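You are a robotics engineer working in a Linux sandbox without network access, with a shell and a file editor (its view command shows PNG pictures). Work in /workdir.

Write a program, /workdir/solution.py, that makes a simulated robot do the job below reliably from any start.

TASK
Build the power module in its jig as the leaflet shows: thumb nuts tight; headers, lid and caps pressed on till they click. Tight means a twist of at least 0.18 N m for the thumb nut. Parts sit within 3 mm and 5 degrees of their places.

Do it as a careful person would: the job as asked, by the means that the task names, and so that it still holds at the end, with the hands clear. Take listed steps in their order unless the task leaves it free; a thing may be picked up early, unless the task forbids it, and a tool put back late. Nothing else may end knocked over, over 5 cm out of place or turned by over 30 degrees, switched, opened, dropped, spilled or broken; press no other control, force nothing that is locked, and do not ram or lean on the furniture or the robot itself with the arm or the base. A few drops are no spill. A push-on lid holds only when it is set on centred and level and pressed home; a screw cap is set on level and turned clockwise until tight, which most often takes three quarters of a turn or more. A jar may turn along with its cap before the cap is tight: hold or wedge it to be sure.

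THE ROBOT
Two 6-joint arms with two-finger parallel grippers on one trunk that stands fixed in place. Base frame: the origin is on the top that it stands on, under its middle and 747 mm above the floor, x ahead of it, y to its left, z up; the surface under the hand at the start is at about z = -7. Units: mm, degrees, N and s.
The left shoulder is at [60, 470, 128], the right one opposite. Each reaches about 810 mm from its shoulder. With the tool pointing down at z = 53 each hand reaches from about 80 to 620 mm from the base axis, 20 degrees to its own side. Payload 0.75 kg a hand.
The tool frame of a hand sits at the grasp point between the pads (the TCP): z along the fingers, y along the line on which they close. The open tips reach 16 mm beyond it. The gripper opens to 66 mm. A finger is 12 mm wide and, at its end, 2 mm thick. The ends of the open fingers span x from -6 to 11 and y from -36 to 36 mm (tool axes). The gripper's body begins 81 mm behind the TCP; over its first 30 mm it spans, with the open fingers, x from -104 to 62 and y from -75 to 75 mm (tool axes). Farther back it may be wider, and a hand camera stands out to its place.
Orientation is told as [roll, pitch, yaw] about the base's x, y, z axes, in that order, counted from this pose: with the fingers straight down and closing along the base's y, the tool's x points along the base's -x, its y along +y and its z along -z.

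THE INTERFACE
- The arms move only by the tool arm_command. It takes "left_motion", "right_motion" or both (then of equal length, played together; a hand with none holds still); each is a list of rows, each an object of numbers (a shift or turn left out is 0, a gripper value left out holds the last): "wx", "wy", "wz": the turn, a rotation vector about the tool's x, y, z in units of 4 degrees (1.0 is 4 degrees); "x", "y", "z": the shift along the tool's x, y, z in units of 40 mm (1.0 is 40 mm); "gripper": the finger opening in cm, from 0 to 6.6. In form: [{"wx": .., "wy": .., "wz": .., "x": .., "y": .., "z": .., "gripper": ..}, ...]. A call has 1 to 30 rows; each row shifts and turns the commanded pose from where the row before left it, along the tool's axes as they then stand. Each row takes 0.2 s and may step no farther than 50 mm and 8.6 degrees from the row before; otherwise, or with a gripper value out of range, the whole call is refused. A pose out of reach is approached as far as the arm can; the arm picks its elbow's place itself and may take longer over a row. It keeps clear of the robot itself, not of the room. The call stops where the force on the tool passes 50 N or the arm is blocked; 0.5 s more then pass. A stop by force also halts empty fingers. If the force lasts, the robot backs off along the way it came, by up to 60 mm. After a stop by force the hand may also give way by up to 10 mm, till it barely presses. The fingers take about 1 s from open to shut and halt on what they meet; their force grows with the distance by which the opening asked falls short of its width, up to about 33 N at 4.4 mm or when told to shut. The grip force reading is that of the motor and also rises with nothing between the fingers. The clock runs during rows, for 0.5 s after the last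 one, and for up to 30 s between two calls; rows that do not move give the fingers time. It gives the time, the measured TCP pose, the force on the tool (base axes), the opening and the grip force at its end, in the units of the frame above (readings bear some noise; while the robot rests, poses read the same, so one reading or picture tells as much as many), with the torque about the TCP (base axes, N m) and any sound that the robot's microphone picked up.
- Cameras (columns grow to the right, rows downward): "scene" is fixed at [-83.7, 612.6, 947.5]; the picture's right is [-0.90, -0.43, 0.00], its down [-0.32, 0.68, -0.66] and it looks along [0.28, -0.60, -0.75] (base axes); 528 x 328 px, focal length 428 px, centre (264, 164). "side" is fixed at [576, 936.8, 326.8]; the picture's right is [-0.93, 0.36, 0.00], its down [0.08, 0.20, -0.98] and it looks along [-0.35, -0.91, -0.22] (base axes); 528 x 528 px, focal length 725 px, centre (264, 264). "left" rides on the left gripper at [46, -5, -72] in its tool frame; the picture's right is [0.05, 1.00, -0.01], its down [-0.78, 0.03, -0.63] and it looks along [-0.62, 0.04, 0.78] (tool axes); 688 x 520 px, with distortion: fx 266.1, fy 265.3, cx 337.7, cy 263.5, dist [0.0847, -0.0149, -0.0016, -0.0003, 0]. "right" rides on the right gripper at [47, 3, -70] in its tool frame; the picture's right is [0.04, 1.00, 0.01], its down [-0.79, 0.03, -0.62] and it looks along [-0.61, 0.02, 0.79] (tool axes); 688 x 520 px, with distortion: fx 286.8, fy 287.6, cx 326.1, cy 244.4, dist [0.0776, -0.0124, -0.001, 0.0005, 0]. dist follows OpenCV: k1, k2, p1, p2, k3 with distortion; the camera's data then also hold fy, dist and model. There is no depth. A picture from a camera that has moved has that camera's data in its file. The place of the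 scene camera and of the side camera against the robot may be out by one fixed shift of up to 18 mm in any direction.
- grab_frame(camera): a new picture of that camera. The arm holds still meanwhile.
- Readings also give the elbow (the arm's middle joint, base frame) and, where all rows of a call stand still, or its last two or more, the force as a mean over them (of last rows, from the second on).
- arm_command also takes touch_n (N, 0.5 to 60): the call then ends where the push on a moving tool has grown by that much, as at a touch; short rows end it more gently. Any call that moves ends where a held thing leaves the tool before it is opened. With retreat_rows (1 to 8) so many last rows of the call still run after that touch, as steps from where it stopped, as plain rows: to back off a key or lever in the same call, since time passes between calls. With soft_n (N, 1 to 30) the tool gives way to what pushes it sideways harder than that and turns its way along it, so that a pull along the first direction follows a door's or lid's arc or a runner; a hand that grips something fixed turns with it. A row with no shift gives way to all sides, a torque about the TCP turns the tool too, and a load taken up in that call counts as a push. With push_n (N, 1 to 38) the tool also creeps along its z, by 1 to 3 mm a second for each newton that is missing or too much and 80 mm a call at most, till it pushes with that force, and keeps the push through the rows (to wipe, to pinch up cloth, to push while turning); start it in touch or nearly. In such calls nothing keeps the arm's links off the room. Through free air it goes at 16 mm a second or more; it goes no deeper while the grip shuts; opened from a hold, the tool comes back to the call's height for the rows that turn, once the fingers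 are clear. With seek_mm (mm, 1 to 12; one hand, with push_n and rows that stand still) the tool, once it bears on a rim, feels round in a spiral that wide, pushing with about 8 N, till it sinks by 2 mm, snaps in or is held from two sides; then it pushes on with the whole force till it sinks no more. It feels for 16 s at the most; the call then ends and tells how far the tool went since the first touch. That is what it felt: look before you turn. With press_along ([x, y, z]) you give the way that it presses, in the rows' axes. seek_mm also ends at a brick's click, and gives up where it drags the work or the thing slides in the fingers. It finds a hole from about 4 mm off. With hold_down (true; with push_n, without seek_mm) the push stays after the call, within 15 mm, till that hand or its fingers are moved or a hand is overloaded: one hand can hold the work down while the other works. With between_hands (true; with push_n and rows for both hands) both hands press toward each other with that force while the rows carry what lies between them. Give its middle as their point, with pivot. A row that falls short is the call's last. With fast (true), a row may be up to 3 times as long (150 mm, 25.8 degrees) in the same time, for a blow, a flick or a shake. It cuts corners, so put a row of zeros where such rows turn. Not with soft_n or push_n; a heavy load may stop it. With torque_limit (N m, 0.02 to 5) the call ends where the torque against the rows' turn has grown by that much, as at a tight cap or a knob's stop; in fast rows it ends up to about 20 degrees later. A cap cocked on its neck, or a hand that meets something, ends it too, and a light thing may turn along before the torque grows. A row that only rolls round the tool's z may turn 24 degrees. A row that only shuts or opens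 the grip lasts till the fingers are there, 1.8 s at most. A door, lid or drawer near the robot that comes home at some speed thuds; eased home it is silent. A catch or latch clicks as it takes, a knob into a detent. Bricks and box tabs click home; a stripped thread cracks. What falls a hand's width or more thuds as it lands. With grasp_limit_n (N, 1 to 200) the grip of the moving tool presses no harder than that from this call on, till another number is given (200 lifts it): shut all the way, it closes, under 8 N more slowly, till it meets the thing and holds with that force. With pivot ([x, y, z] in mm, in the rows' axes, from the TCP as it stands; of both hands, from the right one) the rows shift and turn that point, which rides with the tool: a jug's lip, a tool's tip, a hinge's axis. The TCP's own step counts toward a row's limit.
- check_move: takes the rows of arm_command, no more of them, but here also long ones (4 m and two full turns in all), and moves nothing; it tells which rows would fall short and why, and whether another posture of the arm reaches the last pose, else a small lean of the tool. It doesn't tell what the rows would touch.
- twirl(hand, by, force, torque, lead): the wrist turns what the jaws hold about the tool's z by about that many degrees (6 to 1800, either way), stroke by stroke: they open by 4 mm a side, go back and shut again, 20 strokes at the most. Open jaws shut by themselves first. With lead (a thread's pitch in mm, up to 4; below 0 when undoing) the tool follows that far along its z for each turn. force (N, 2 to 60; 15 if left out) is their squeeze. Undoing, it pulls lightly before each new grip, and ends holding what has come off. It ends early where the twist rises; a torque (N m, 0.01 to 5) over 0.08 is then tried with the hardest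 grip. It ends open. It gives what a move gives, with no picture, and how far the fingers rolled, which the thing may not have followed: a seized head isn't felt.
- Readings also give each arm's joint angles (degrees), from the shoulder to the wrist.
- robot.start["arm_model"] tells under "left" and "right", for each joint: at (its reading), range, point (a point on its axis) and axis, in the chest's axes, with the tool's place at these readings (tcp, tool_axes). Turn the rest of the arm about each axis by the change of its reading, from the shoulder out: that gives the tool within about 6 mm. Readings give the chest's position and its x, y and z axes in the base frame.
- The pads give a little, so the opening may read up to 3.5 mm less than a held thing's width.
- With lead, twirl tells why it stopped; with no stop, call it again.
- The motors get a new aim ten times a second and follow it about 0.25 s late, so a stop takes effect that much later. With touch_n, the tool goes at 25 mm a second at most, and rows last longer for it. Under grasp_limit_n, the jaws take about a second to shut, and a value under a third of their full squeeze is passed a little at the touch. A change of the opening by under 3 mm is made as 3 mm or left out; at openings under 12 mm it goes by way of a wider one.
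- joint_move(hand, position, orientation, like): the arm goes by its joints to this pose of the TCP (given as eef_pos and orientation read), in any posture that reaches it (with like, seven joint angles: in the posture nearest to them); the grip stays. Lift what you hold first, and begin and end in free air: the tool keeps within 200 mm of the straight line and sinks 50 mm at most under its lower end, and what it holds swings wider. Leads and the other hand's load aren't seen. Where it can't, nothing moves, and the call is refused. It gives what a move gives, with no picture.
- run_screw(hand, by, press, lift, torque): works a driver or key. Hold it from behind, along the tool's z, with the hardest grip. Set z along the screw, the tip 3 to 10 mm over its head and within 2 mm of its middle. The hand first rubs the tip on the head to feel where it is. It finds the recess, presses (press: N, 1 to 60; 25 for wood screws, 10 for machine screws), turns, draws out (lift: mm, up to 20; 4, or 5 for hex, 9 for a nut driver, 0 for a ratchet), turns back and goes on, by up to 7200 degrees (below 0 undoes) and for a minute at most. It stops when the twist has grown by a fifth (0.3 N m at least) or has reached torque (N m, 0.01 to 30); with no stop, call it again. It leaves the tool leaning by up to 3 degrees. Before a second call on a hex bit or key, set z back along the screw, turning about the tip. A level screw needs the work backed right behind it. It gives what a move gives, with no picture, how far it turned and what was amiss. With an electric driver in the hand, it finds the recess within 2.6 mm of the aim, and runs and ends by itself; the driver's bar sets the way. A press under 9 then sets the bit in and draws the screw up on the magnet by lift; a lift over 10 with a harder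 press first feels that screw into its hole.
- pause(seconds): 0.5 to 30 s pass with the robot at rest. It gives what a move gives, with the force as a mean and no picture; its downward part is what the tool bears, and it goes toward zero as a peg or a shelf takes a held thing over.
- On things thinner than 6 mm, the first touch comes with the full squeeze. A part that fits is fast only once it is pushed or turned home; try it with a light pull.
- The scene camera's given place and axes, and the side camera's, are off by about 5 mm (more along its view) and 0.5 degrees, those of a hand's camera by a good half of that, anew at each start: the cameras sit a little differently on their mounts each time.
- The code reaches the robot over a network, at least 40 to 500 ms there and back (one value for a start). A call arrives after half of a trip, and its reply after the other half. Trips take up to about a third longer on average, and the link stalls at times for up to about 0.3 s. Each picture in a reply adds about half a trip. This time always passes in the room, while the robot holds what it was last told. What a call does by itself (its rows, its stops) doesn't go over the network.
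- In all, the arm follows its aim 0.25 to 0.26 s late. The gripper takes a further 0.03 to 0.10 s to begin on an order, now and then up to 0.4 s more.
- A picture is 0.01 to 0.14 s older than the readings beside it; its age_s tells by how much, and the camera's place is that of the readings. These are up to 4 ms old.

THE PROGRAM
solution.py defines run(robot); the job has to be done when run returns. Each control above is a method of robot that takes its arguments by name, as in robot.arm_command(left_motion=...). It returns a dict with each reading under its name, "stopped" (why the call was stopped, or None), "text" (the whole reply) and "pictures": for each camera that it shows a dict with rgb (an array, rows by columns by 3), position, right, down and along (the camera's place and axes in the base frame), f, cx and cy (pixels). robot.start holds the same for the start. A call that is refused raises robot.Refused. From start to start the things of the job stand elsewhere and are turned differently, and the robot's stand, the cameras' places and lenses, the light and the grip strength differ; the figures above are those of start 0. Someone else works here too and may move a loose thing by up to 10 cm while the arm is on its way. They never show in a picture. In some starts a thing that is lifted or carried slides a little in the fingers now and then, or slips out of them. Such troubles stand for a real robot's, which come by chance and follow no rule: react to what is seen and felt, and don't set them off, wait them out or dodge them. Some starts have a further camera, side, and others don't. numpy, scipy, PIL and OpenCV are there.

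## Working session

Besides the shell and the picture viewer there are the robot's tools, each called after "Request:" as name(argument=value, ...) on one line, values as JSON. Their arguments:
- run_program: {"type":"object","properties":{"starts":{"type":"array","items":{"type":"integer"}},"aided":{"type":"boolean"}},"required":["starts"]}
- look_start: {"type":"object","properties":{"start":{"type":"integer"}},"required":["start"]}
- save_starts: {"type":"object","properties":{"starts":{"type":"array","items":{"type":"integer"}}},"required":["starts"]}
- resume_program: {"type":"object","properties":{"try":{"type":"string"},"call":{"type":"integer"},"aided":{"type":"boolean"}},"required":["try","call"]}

Start 0 reads:
clock: 0.0
left_eef_pos: [395.8, 471.5, 268.2]
left_orientation: [-0.1, 1.2, -0.1]
left_wrist_force: [0.0, 0.3, 0.2]
left_moment: [-0.01, 0.01, 0.01]
left_grip_width: 66.0
left_gripper_force: 0.1
left_joint angles: [-0.3, -3.3, 0.0, 86.2, 0.1, 98.3, -0.4]
left_elbow: [102.0, 470.1, 430.9]
right_eef_pos: [346.9, -394.6, 274.7]
right_orientation: [-0.4, 1.1, 0.0]
right_wrist_force: [0.4, 0.0, -0.3]
right_moment: [0.02, -0.01, 0.0]
right_grip_width: 66.0
right_gripper_force: 0.0
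right_joint angles: [14.8, -10.6, 0.0, 92.8, -0.1, 99.0, 14.7]
right_elbow: [63.0, -468.9, 433.9]
chest position: [-0.1, 0.2, 128.0]
chest axes: [[1.0, 0.0, 0.0], [0.0, 1.0, 0.0], [0.0, 0.0, 1.0]]
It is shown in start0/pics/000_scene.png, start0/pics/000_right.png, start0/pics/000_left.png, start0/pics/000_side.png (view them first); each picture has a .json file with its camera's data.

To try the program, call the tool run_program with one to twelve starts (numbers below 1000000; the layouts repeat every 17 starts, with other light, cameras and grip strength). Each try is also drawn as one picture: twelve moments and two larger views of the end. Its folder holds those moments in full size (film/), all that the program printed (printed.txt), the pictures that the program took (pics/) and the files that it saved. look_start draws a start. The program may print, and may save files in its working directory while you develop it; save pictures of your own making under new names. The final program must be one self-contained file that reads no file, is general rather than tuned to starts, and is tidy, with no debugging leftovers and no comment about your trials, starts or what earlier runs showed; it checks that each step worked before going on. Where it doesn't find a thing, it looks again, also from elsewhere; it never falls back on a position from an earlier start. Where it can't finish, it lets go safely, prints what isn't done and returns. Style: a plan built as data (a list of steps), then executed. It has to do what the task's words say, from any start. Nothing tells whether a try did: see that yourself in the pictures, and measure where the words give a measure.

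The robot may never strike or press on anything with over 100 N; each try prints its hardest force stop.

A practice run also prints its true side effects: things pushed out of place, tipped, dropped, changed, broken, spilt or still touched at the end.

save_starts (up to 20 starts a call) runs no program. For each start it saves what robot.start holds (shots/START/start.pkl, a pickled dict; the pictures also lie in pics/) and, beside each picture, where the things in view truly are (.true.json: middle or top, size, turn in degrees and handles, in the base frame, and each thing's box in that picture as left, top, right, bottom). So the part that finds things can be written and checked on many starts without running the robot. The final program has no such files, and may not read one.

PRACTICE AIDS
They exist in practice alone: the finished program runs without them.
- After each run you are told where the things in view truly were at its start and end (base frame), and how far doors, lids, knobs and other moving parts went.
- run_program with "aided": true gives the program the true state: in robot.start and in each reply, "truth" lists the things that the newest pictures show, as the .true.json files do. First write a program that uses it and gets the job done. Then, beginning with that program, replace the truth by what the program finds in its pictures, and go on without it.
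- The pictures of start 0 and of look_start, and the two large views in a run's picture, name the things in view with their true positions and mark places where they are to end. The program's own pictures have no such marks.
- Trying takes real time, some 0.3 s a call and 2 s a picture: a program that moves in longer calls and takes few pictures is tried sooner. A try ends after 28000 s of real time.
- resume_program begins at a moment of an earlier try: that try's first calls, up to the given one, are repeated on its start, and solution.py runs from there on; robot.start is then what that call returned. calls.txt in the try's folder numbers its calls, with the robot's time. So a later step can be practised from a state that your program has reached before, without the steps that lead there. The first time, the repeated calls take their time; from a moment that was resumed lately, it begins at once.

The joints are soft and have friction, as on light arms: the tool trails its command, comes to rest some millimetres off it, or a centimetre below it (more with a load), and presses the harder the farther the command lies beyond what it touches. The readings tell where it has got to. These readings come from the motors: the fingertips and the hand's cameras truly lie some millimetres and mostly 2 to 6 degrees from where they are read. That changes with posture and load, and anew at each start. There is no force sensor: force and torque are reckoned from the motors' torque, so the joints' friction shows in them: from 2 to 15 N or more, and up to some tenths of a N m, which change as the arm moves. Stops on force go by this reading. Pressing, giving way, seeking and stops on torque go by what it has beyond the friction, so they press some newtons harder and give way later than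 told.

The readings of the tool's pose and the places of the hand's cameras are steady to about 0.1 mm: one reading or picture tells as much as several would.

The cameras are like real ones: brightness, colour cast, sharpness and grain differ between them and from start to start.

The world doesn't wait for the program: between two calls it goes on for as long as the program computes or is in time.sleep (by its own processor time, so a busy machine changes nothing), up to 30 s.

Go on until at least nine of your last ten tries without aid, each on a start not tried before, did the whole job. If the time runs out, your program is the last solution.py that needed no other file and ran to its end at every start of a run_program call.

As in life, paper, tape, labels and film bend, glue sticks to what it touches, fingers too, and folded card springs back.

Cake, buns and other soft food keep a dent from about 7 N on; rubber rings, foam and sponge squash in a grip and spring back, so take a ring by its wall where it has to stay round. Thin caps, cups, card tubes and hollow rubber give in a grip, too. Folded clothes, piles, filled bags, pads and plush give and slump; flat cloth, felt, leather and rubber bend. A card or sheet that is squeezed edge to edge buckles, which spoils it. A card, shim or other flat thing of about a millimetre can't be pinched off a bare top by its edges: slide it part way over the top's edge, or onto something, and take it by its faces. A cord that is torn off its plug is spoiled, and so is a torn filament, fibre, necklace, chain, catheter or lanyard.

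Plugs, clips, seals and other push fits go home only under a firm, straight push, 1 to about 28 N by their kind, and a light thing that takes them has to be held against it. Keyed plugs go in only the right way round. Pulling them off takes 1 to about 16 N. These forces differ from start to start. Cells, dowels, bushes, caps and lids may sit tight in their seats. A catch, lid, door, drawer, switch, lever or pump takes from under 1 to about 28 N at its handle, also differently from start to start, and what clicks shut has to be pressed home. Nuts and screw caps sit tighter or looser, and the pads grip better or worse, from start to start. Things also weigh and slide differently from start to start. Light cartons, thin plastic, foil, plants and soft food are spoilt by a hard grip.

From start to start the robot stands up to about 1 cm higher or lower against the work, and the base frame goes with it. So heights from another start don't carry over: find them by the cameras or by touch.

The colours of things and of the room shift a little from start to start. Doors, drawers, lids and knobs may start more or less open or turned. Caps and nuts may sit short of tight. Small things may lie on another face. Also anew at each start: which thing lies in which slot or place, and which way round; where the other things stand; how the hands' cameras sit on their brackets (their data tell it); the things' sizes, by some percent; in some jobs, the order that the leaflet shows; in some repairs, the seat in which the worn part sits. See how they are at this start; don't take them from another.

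```bash
cd /workdir; ls -laR . | head -50; for f in start0/pics/*.json; do echo $f; cat $f; echo; done; nproc; free -g; python3 -c "import cv2, scipy, numpy; print(cv2.__version__, scipy.__version__, numpy.__version__)"
```

```text
.:
total 16
drwxr-xr-x  4 agent agent 4096 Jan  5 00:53 .
drwxr-xr-x 22 root  root  4096 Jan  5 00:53 ..
drwxr-xr-x  2 agent agent 4096 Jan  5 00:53 pics
drwxr-xr-x  3 agent agent 4096 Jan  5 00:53 start0

./pics:
total 8
drwxr-xr-x 2 agent agent 4096 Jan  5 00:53 .
drwxr-xr-x 4 agent agent 4096 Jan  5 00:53 ..

./start0:
total 12
drwxr-xr-x 3 agent agent 4096 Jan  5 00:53 .
drwxr-xr-x 4 agent agent 4096 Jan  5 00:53 ..
drwxr-xr-x 2 agent agent 4096 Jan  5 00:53 pics

./start0/pics:
total 1708
drwxr-xr-x 2 agent agent   4096 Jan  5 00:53 .
drwxr-xr-x 3 agent agent   4096 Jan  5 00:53 ..
-rw-r--r-- 1 agent agent    275 Jan  1  1970 000_left.json
-rw-r--r-- 1 agent agent 499619 Jan  1  1970 000_left.png
-rw-r--r-- 1 agent agent    274 Jan  1  1970 000_right.json
-rw-r--r-- 1 agent agent 491484 Jan  1  1970 000_right.png
-rw-r--r-- 1 agent agent    194 Jan  1  1970 000_scene.json
-rw-r--r-- 1 agent agent 301322 Jan  1  1970 000_scene.png
-rw-r--r-- 1 agent agent    195 Jan  1  1970 000_side.json
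-rw-r--r-- 1 agent agent 427968 Jan  1  1970 000_side.png
start0/pics/000_left.json
{"position": [352.8, 466.4, 340.5], "right": [-0.0486, 0.9987, 0.0127], "down": [0.7922, 0.0308, 0.6095], "along": [0.6083, 0.0397, -0.7927], "f": 266.1, "cx": 337.7, "cy": 263.5, "fy": 265.3, "dist": [0.0847, -0.0149, -0.0016, -0.0003, 0], "model": "radial", "age_s": 0.122}
start0/pics/000_right.json
{"position": [301.4, -391.5, 346.0], "right": [-0.037, 0.9992, -0.0112], "down": [0.7994, 0.0363, 0.5998], "along": [0.5997, 0.0133, -0.8001], "f": 286.8, "cx": 326.1, "cy": 244.4, "fy": 287.6, "dist": [0.0776, -0.0124, -0.001, 0.0005, 0], "model": "radial", "age_s": 0.116}
start0/pics/000_scene.json
{"position": [-83.7, 612.6, 947.5], "right": [-0.9037, -0.4282, 0.0], "down": [-0.3222, 0.68, -0.6586], "along": [0.2821, -0.5952, -0.7525], "f": 427.5, "cx": 264.0, "cy": 164.0, "age_s": 0.123}
start0/pics/000_side.json
{"position": [576.0, 936.8, 326.8], "right": [-0.9328, 0.3603, 0.0], "down": [0.0777, 0.2011, -0.9765], "along": [-0.3519, -0.9109, -0.2156], "f": 725.3, "cx": 264.0, "cy": 264.0, "age_s": 0.112}
2
               total        used        free      shared  buff/cache   available
Mem:               3           0           3           0           0           3
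Swap:              0           0           0
4.12.0 1.16.1 2.3.5
```

View /workdir/start0/pics/000_scene.png

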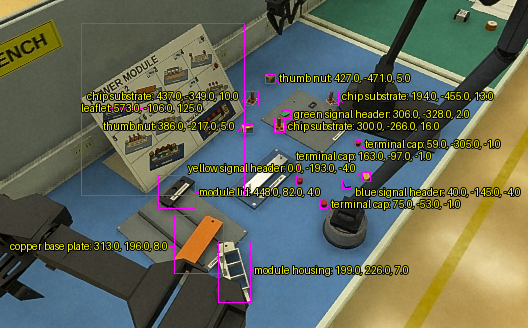

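View /workdir/start0/pics/000_right.png

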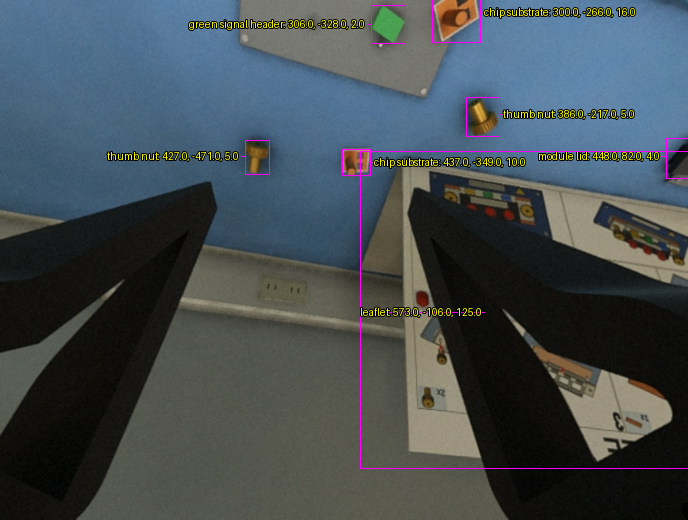

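View /workdir/start0/pics/000_left.png

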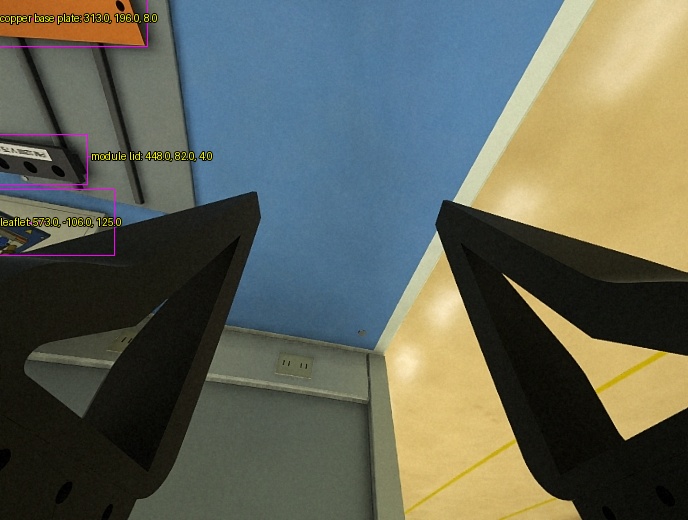

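View /workdir/start0/pics/000_side.png

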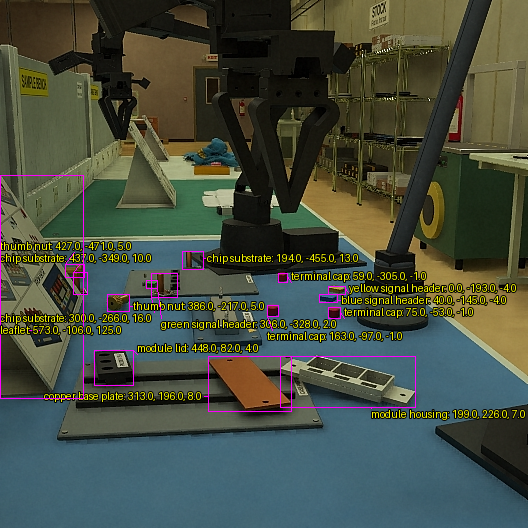

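Request:
save_starts(starts=[0,1,2,3,4,5,6,7,8,9,10,11,12,13,14,15,16,17,18,19])

```text
shots/0: start.pkl, pics/000_scene.true.json, pics/000_right.true.json, pics/000_left.true.json, pics/000_side.true.json
shots/1: start.pkl, pics/000_scene.true.json, pics/000_right.true.json, pics/000_left.true.json, pics/000_side.true.json
shots/2: start.pkl, pics/000_scene.true.json, pics/000_right.true.json, pics/000_left.true.json, pics/000_side.true.json
shots/3: start.pkl, pics/000_scene.true.json, pics/000_right.true.json, pics/000_left.true.json, pics/000_side.true.json
shots/4: start.pkl, pics/000_scene.true.json, pics/000_right.true.json, pics/000_left.true.json, pics/000_side.true.json
shots/5: start.pkl, pics/000_scene.true.json, pics/000_right.true.json, pics/000_left.true.json, pics/000_side.true.json
shots/6: start.pkl, pics/000_scene.true.json, pics/000_right.true.json, pics/000_left.true.json, pics/000_side.true.json
shots/7: start.pkl, pics/000_scene.true.json, pics/000_right.true.json, pics/000_left.true.json, pics/000_side.true.json
shots/8: start.pkl, pics/000_scene.true.json, pics/000_right.true.json, pics/000_left.true.json, pics/000_side.true.json
shots/9: start.pkl, pics/000_scene.true.json, pics/000_right.true.json, pics/000_left.true.json, pics/000_side.true.json
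shots/10: start.pkl, pics/000_scene.true.json, pics/000_right.true.json, pics/000_left.true.json, pics/000_side.true.json
shots/11: start.pkl, pics/000_scene.true.json, pics/000_right.true.json, pics/000_left.true.json, pics/000_side.true.json
shots/12: start.pkl, pics/000_scene.true.json, pics/000_right.true.json, pics/000_left.true.json, pics/000_side.true.json
shots/13: start.pkl, pics/000_scene.true.json, pics/000_right.true.json, pics/000_left.true.json, pics/000_side.true.json
shots/14: start.pkl, pics/000_scene.true.json, pics/000_right.true.json, pics/000_left.true.json, pics/000_side.true.json
shots/15: start.pkl, pics/000_scene.true.json, pics/000_right.true.json, pics/000_left.true.json, pics/000_side.true.json
shots/16: start.pkl, pics/000_scene.true.json, pics/000_right.true.json, pics/000_left.true.json, pics/000_side.true.json
shots/17: start.pkl, pics/000_scene.true.json, pics/000_right.true.json, pics/000_left.true.json, pics/000_side.true.json
shots/18: start.pkl, pics/000_scene.true.json, pics/000_right.true.json, pics/000_left.true.json, pics/000_side.true.json
shots/19: start.pkl, pics/000_scene.true.json, pics/000_right.true.json, pics/000_left.true.json, pics/000_side.true.json
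```

```bash
cd /workdir; ls -la shots/0 shots/0/pics; cat shots/0/pics/000_scene.true.json; echo; python3 -c "
import pickle
s=pickle.load(open('shots/0/start.pkl','rb'))
for k,v in s.items():
    if k=='pictures':
        for c,p in v.items(): print(c,{a:(b if a!='rgb' else b.shape) for a,b in p.items()})
    else: print(k,':',v)
"; pip list 2>/dev/null; which gcc g++ cc clang
```

```text
shots/0:
total 3440
drwxr-xr-x  3 agent agent    4096 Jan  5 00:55 .
drwxr-xr-x 22 agent agent    4096 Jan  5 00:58 ..
drwxr-xr-x  2 agent agent    4096 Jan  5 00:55 pics
-rw-r--r--  1 agent agent 3507692 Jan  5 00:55 start.pkl

shots/0/pics:
total 1784
drwxr-xr-x 2 agent agent   4096 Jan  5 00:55 .
drwxr-xr-x 3 agent agent   4096 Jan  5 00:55 ..
-rw-r--r-- 1 agent agent    275 Jan  1  1970 000_left.json
-rw-r--r-- 1 agent agent 535260 Jan  1  1970 000_left.png
-rw-r--r-- 1 agent agent   2222 Jan  1  1970 000_left.true.json
-rw-r--r-- 1 agent agent    274 Jan  1  1970 000_right.json
-rw-r--r-- 1 agent agent 516037 Jan  1  1970 000_right.png
-rw-r--r-- 1 agent agent   2335 Jan  1  1970 000_right.true.json
-rw-r--r-- 1 agent agent    194 Jan  1  1970 000_scene.json
-rw-r--r-- 1 agent agent 300508 Jan  1  1970 000_scene.png
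-rw-r--r-- 1 agent agent   2566 Jan  1  1970 000_scene.true.json
-rw-r--r-- 1 agent agent    195 Jan  1  1970 000_side.json
-rw-r--r-- 1 agent agent 426748 Jan  1  1970 000_side.png
-rw-r--r-- 1 agent agent   2564 Jan  1  1970 000_side.true.json
{"time_s": 0.0, "things": [{"name": "copper base plate", "centre": [313.0, 196.0, 8.0], "size": [156.0, 51.0, 4.0], "yaw": -92.0, "tilt": 0, "foot_top_z": [7.0, 10.0], "box": [174, 215, 223, 273]}, {"name": "module housing", "centre": [199.0, 226.0, 7.0], "size": [156.0, 51.0, 15.0], "yaw": 133.0, "tilt": 5, "foot_top_z": [-7.0, 22.0], "box": [218, 241, 250, 302]}, {"name": "chip substrate", "centre": [437.0, -349.0, 10.0], "size": [29.0, 33.0, 35.0], "yaw": 180.0, "tilt": 0, "foot_top_z": [-7.0, 28.0], "box": [245, 91, 258, 105]}, {"name": "chip substrate", "centre": [300.0, -266.0, 16.0], "size": [29.0, 33.0, 35.0], "yaw": -151.0, "tilt": 0, "foot_top_z": [-2.0, 33.0], "box": [274, 117, 284, 132]}, {"name": "chip substrate", "centre": [194.0, -455.0, 13.0], "size": [29.0, 33.0, 35.0], "yaw": -128.0, "tilt": 10, "foot_top_z": [-8.0, 34.0], "box": [325, 91, 338, 105]}, {"name": "thumb nut", "centre": [427.0, -471.0, 5.0], "size": [25.0, 25.0, 33.0], "yaw": -18.0, "tilt": 90, "foot_top_z": [-7.0, 18.0], "box": [265, 74, 275, 83]}, {"name": "thumb nut", "centre": [386.0, -217.0, 5.0], "size": [25.0, 25.0, 33.0], "yaw": -141.0, "tilt": 90, "foot_top_z": [-7.0, 18.0], "box": [241, 124, 253, 133]}, {"name": "blue signal header", "centre": [40.0, -145.0, -4.0], "size": [17.0, 8.0, 25.0], "yaw": 38.0, "tilt": 90, "foot_top_z": [-7.0, 0.0], "box": [342, 179, 351, 188]}, {"name": "green signal header", "centre": [306.0, -328.0, 2.0], "size": [17.0, 8.0, 25.0], "yaw": 152.0, "tilt": 90, "foot_top_z": [-2.0, 6.0], "box": [281, 110, 290, 118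]}, {"name": "yellow signal header", "centre": [0.0, -193.0, -4.0], "size": [17.0, 8.0, 25.0], "yaw": 30.0, "tilt": 90, "foot_top_z": [-7.0, 0.0], "box": [362, 172, 370, 181]}, {"name": "module lid", "centre": [448.0, 82.0, 4.0], "size": [106.0, 39.0, 14.0], "yaw": -96.0, "tilt": 5, "foot_top_z": [-8.0, 16.0], "box": [158, 175, 195, 208]}, {"name": "terminal cap", "centre": [59.0, -305.0, -1.0], "size": [18.0, 18.0, 14.0], "yaw": -160.0, "tilt": 0, "foot_top_z": [-7.0, 6.0], "box": [355, 140, 361, 147]}, {"name": "terminal cap", "centre": [163.0, -97.0, -1.0], "size": [18.0, 18.0, 14.0], "yaw": -75.0, "tilt": 0, "foot_top_z": [-7.0, 6.0], "box": [296, 177, 303, 185]}, {"name": "terminal cap", "centre": [75.0, -53.0, -1.0], "size": [18.0, 18.0, 14.0], "yaw": -23.0, "tilt": 0, "foot_top_z": [-7.0, 6.0], "box": [320, 199, 327, 208]}, {"name": "leaflet", "centre": [573.0, -106.0, 125.0], "size": [420.0, 193.0, 265.0], "yaw": -102.0, "tilt": 0, "foot_top_z": [-7.0, 258.0], "box": [81, 23, 244, 195]}]}
stopped : None
text : clock: 0.0
left_eef_pos: [395.8, 471.5, 268.2]
left_orientation: [-0.1, 1.2, -0.1]
left_wrist_force: [0.0, 0.3, 0.2]
left_moment: [-0.01, 0.01, 0.01]
left_grip_width: 66.0
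left_gripper_force: 0.1
left_joint angles: [-0.3, -3.3, 0.0, 86.2, 0.1, 98.3, -0.4]
left_elbow: [102.0, 470.1, 430.9]
right_eef_pos: [346.9, -394.6, 274.7]
right_orientation: [-0.4, 1.1, 0.0]
right_wrist_force: [0.4, 0.0, -0.3]
right_moment: [0.02, -0.01, 0.0]
right_grip_width: 66.0
right_gripper_force: 0.0
right_joint angles: [14.8, -10.6, 0.0, 92.8, -0.1, 99.0, 14.7]
right_elbow: [63.0, -468.9, 433.9]
chest position: [-0.1, 0.2, 128.0]
chest axes: [[1.0, 0.0, 0.0], [0.0, 1.0, 0.0], [0.0, 0.0, 1.0]]
clock : 0.0
left_eef_pos : [395.8, 471.5, 268.2]
left_orientation : [-0.1, 1.2, -0.1]
left_wrist_force : [0.0, 0.3, 0.2]
left_moment : [-0.01, 0.01, 0.01]
left_grip_width : 66.0
left_gripper_force : 0.1
left_joint angles : [-0.3, -3.3, 0.0, 86.2, 0.1, 98.3, -0.4]
left_elbow : [102.0, 470.1, 430.9]
right_eef_pos : [346.9, -394.6, 274.7]
right_orientation : [-0.4, 1.1, 0.0]
right_wrist_force : [0.4, 0.0, -0.3]
right_moment : [0.02, -0.01, 0.0]
right_grip_width : 66.0
right_gripper_force : 0.0
right_joint angles : [14.8, -10.6, 0.0, 92.8, -0.1, 99.0, 14.7]
right_elbow : [63.0, -468.9, 433.9]
chest position : [-0.1, 0.2, 128.0]
chest axes : [[1.0, 0.0, 0.0], [0.0, 1.0, 0.0], [0.0, 0.0, 1.0]]
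scene {'position': array([-83.7, 612.6, 947.5]), 'right': array([-0.9037, -0.4282,  0.    ]), 'down': array([-0.3222,  0.68  , -0.6586]), 'along': array([ 0.2821, -0.5952, -0.7525]), 'f': 427.5, 'cx': 264.0, 'cy': 164.0, 'age_s': 0.123, 'rgb': (328, 528, 3)}
right {'position': array([ 301.4, -391.5,  346. ]), 'right': array([-0.037 ,  0.9992, -0.0112]), 'down': array([0.7994, 0.0363, 0.5998]), 'along': array([ 0.5997,  0.0133, -0.8001]), 'f': 286.8, 'cx': 326.1, 'cy': 244.4, 'fy': 287.6, 'dist': array([ 0.0776, -0.0124, -0.001 ,  0.0005,  0.    ]), 'model': 'radial', 'age_s': 0.116, 'rgb': (520, 688, 3)}
left {'position': array([352.8, 466.4, 340.5]), 'right': array([-0.0486,  0.9987,  0.0127]), 'down': array([0.7922, 0.0308, 0.6095]), 'along': array([ 0.6083,  0.0397, -0.7927]), 'f': 266.1, 'cx': 337.7, 'cy': 263.5, 'fy': 265.3, 'dist': array([ 0.0847, -0.0149, -0.0016, -0.0003,  0.    ]), 'model': 'radial', 'age_s': 0.122, 'rgb': (520, 688, 3)}
side {'position': array([576. , 936.8, 326.8]), 'right': array([-0.9328,  0.3603,  0.    ]), 'down': array([ 0.0777,  0.2011, -0.9765]), 'along': array([-0.3519, -0.9109, -0.2156]), 'f': 725.3, 'cx': 264.0, 'cy': 264.0, 'age_s': 0.112, 'rgb': (528, 528, 3)}
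arm_model : {'left': {'at': [-0.31, -3.28, 0.0, 86.23, 0.09, 98.29, -0.41], 'range': [[-175.0, 175.0], [-104.0, 70.0], [0.0, 0.0], [2.0, 178.0], [-175.0, 175.0], [-105.0, 126.0], [-175.0, 175.0]], 'point': [[60.0, 470.0, -48.0], [60.0, 470.0, 0.0], [60.0, 470.0, 0.0], [102.3, 470.2, 303.0], [300.8, 471.3, 327.5], [400.0, 471.9, 339.8], [397.7, 471.7, 235.1]], 'axis': [[0.0, 0.0, -1.0], [-0.0055, 1.0, 0.0], [0.0, 0.0, 0.0], [-0.0055, 1.0, 0.0], [-0.9924, -0.0054, -0.1227], [-0.0053, 1.0, -0.0016], [0.0217, 0.0017, 0.9998]], 'slides': [False, False, False, False, False, False, False], 'tcp': [395.8, 471.5, 140.1], 'tool_axes': [[-0.9998, 0.0011, 0.0209], [0.001, 1.0, -0.0017], [-0.0209, -0.0017, -0.9998]]}, 'right': {'at': [14.77, -10.59, 0.0, 92.79, -0.08, 99.01, 14.68], 'range': [[-175.0, 175.0], [-104.0, 70.0], [0.0, 0.0], [2.0, 178.0], [-175.0, 175.0], [-105.0, 126.0], [-175.0, 175.0]], 'point': [[60.0, -470.0, -48.0], [60.0, -470.0, 0.0], [60.0, -470.0, 0.0], [63.3, -469.1, 305.9], [254.9, -418.6, 333.0], [350.7, -393.3, 346.6], [348.6, -394.0, 241.9]], 'axis': [[0.0, 0.0, 1.0], [-0.255, 0.9669, 0.0], [0.0, 0.0, 0.0], [-0.255, 0.9669, 0.0], [0.958, 0.2527, 0.1358], [-0.2548, 0.967, -0.0015], [-0.0201, -0.0068, -0.9998]], 'slides': [False, False, False, False, False, False, False], 'tcp': [346.8, -394.7, 146.9], 'tool_axes': [[-0.9998, -0.0006, 0.0193], [-0.0007, 1.0, -0.0068], [-0.0193, -0.0068, -0.9998]]}}which: no gcc in (/usr/local/sbin:/usr/local/bin:/usr/sbin:/usr/bin:/sbin:/bin)
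which: no g++ in (/usr/local/sbin:/usr/local/bin:/usr/sbin:/usr/bin:/sbin:/bin)
which: no cc in (/usr/local/sbin:/usr/local/bin:/usr/sbin:/usr/bin:/sbin:/bin)
which: no clang in (/usr/local/sbin:/usr/local/bin:/usr/sbin:/usr/bin:/sbin:/bin)
```

```bash
cd /workdir; python3 --version; python3 -c "
import pkgutil
print([m.name for m in pkgutil.iter_modules() if 'site-packages' in str(getattr(m.module_finder,'path',''))])"; lscpu | head -40; mkdir -p v; python3 -c "
import pickle, numpy as np, cv2
for part,rng in enumerate([range(0,6),range(6,12),range(12,18)]):
    ims=[]
    for i in rng:
        s=pickle.load(open(f'shots/{i}/start.pkl','rb'))
        im=s['pictures']['scene']['rgb'][...,::-1].copy()
        print(i,im.shape,list(s['pictures'].keys()),s['pictures']['scene']['position'],s['pictures']['scene']['f'],s['pictures']['left']['f'],s['pictures']['left']['rgb'].shape)
        im=cv2.resize(im,(924,574),interpolation=cv2.INTER_CUBIC)
        cv2.putText(im,str(i),(5,25),0,1,(0,0,255),2)
        ims.append(im)
    cv2.imwrite(f'v/scenes{part}.png',np.vstack([np.hstack(ims[k:k+2]) for k in (0,2,4)]))
"
```

```text
Python 3.13.15
['OpenGL', 'PIL', 'absl', 'etils', 'fsspec', 'glfw', 'importlib_resources', 'mujoco', 'numpy', 'scipy', 'typing_extensions', 'zipp']
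0 (328, 528, 3) ['scene', 'right', 'left', 'side'] [-83.7 612.6 947.5] 427.5 266.1 (520, 688, 3)
1 (328, 528, 3) ['scene', 'right', 'left', 'side'] [-353.   580.1  660. ] 437.2 309.5 (520, 688, 3)
2 (328, 528, 3) ['scene', 'right', 'left', 'side'] [-334.7  445.9  831.8] 439.5 274.4 (520, 688, 3)
3 (328, 528, 3) ['scene', 'right', 'left', 'side'] [-175.8  545.   847. ] 427.4 316.7 (520, 688, 3)
4 (328, 528, 3) ['scene', 'right', 'left', 'side'] [-275.  -717.1  658. ] 433.8 319.1 (520, 688, 3)
5 (328, 528, 3) ['scene', 'right', 'left', 'side'] [-152.9  426.1  891.6] 404.2 327.5 (520, 688, 3)
6 (328, 528, 3) ['scene', 'right', 'left', 'side'] [-312.9  512.3  616.8] 450.6 317.0 (520, 688, 3)
7 (328, 528, 3) ['scene', 'right', 'left', 'side'] [ 904.8 -146.4  827.2] 376.6 275.3 (520, 688, 3)
8 (328, 528, 3) ['scene', 'right', 'left', 'side'] [278.7 869.8 675.3] 370.4 281.0 (520, 688, 3)
9 (328, 528, 3) ['scene', 'right', 'left', 'side'] [-355.9  411.9  857. ] 433.4 261.3 (520, 688, 3)
10 (328, 528, 3) ['scene', 'right', 'left', 'side'] [-348.4 -455.   679. ] 450.6 308.5 (520, 688, 3)
11 (328, 528, 3) ['scene', 'right', 'left', 'side'] [-280.8  517.2  717.2] 416.3 298.4 (520, 688, 3)
12 (328, 528, 3) ['scene', 'right', 'left', 'side'] [813.4 279.8 904.5] 357.2 294.5 (520, 688, 3)
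13 (328, 528, 3) ['scene', 'right', 'left', 'side'] [-258.3 -607.3  543.9] 449.0 319.1 (520, 688, 3)
14 (328, 528, 3) ['scene', 'right', 'left', 'side'] [-314.5 1019.   801.4] 450.6 265.6 (520, 688, 3)
15 (328, 528, 3) ['scene', 'right', 'left', 'side'] [-217.9  583.9 1184.2] 450.6 337.5 (520, 688, 3)
16 (328, 528, 3) ['scene', 'right', 'left', 'side'] [ 861.7 -190.5  893.1] 336.6 334.4 (520, 688, 3)
17 (328, 528, 3) ['scene', 'right', 'left', 'side'] [850.5 -52.6 813.3] 368.9 299.6 (520, 688, 3)bash: lscpu: command not found
```

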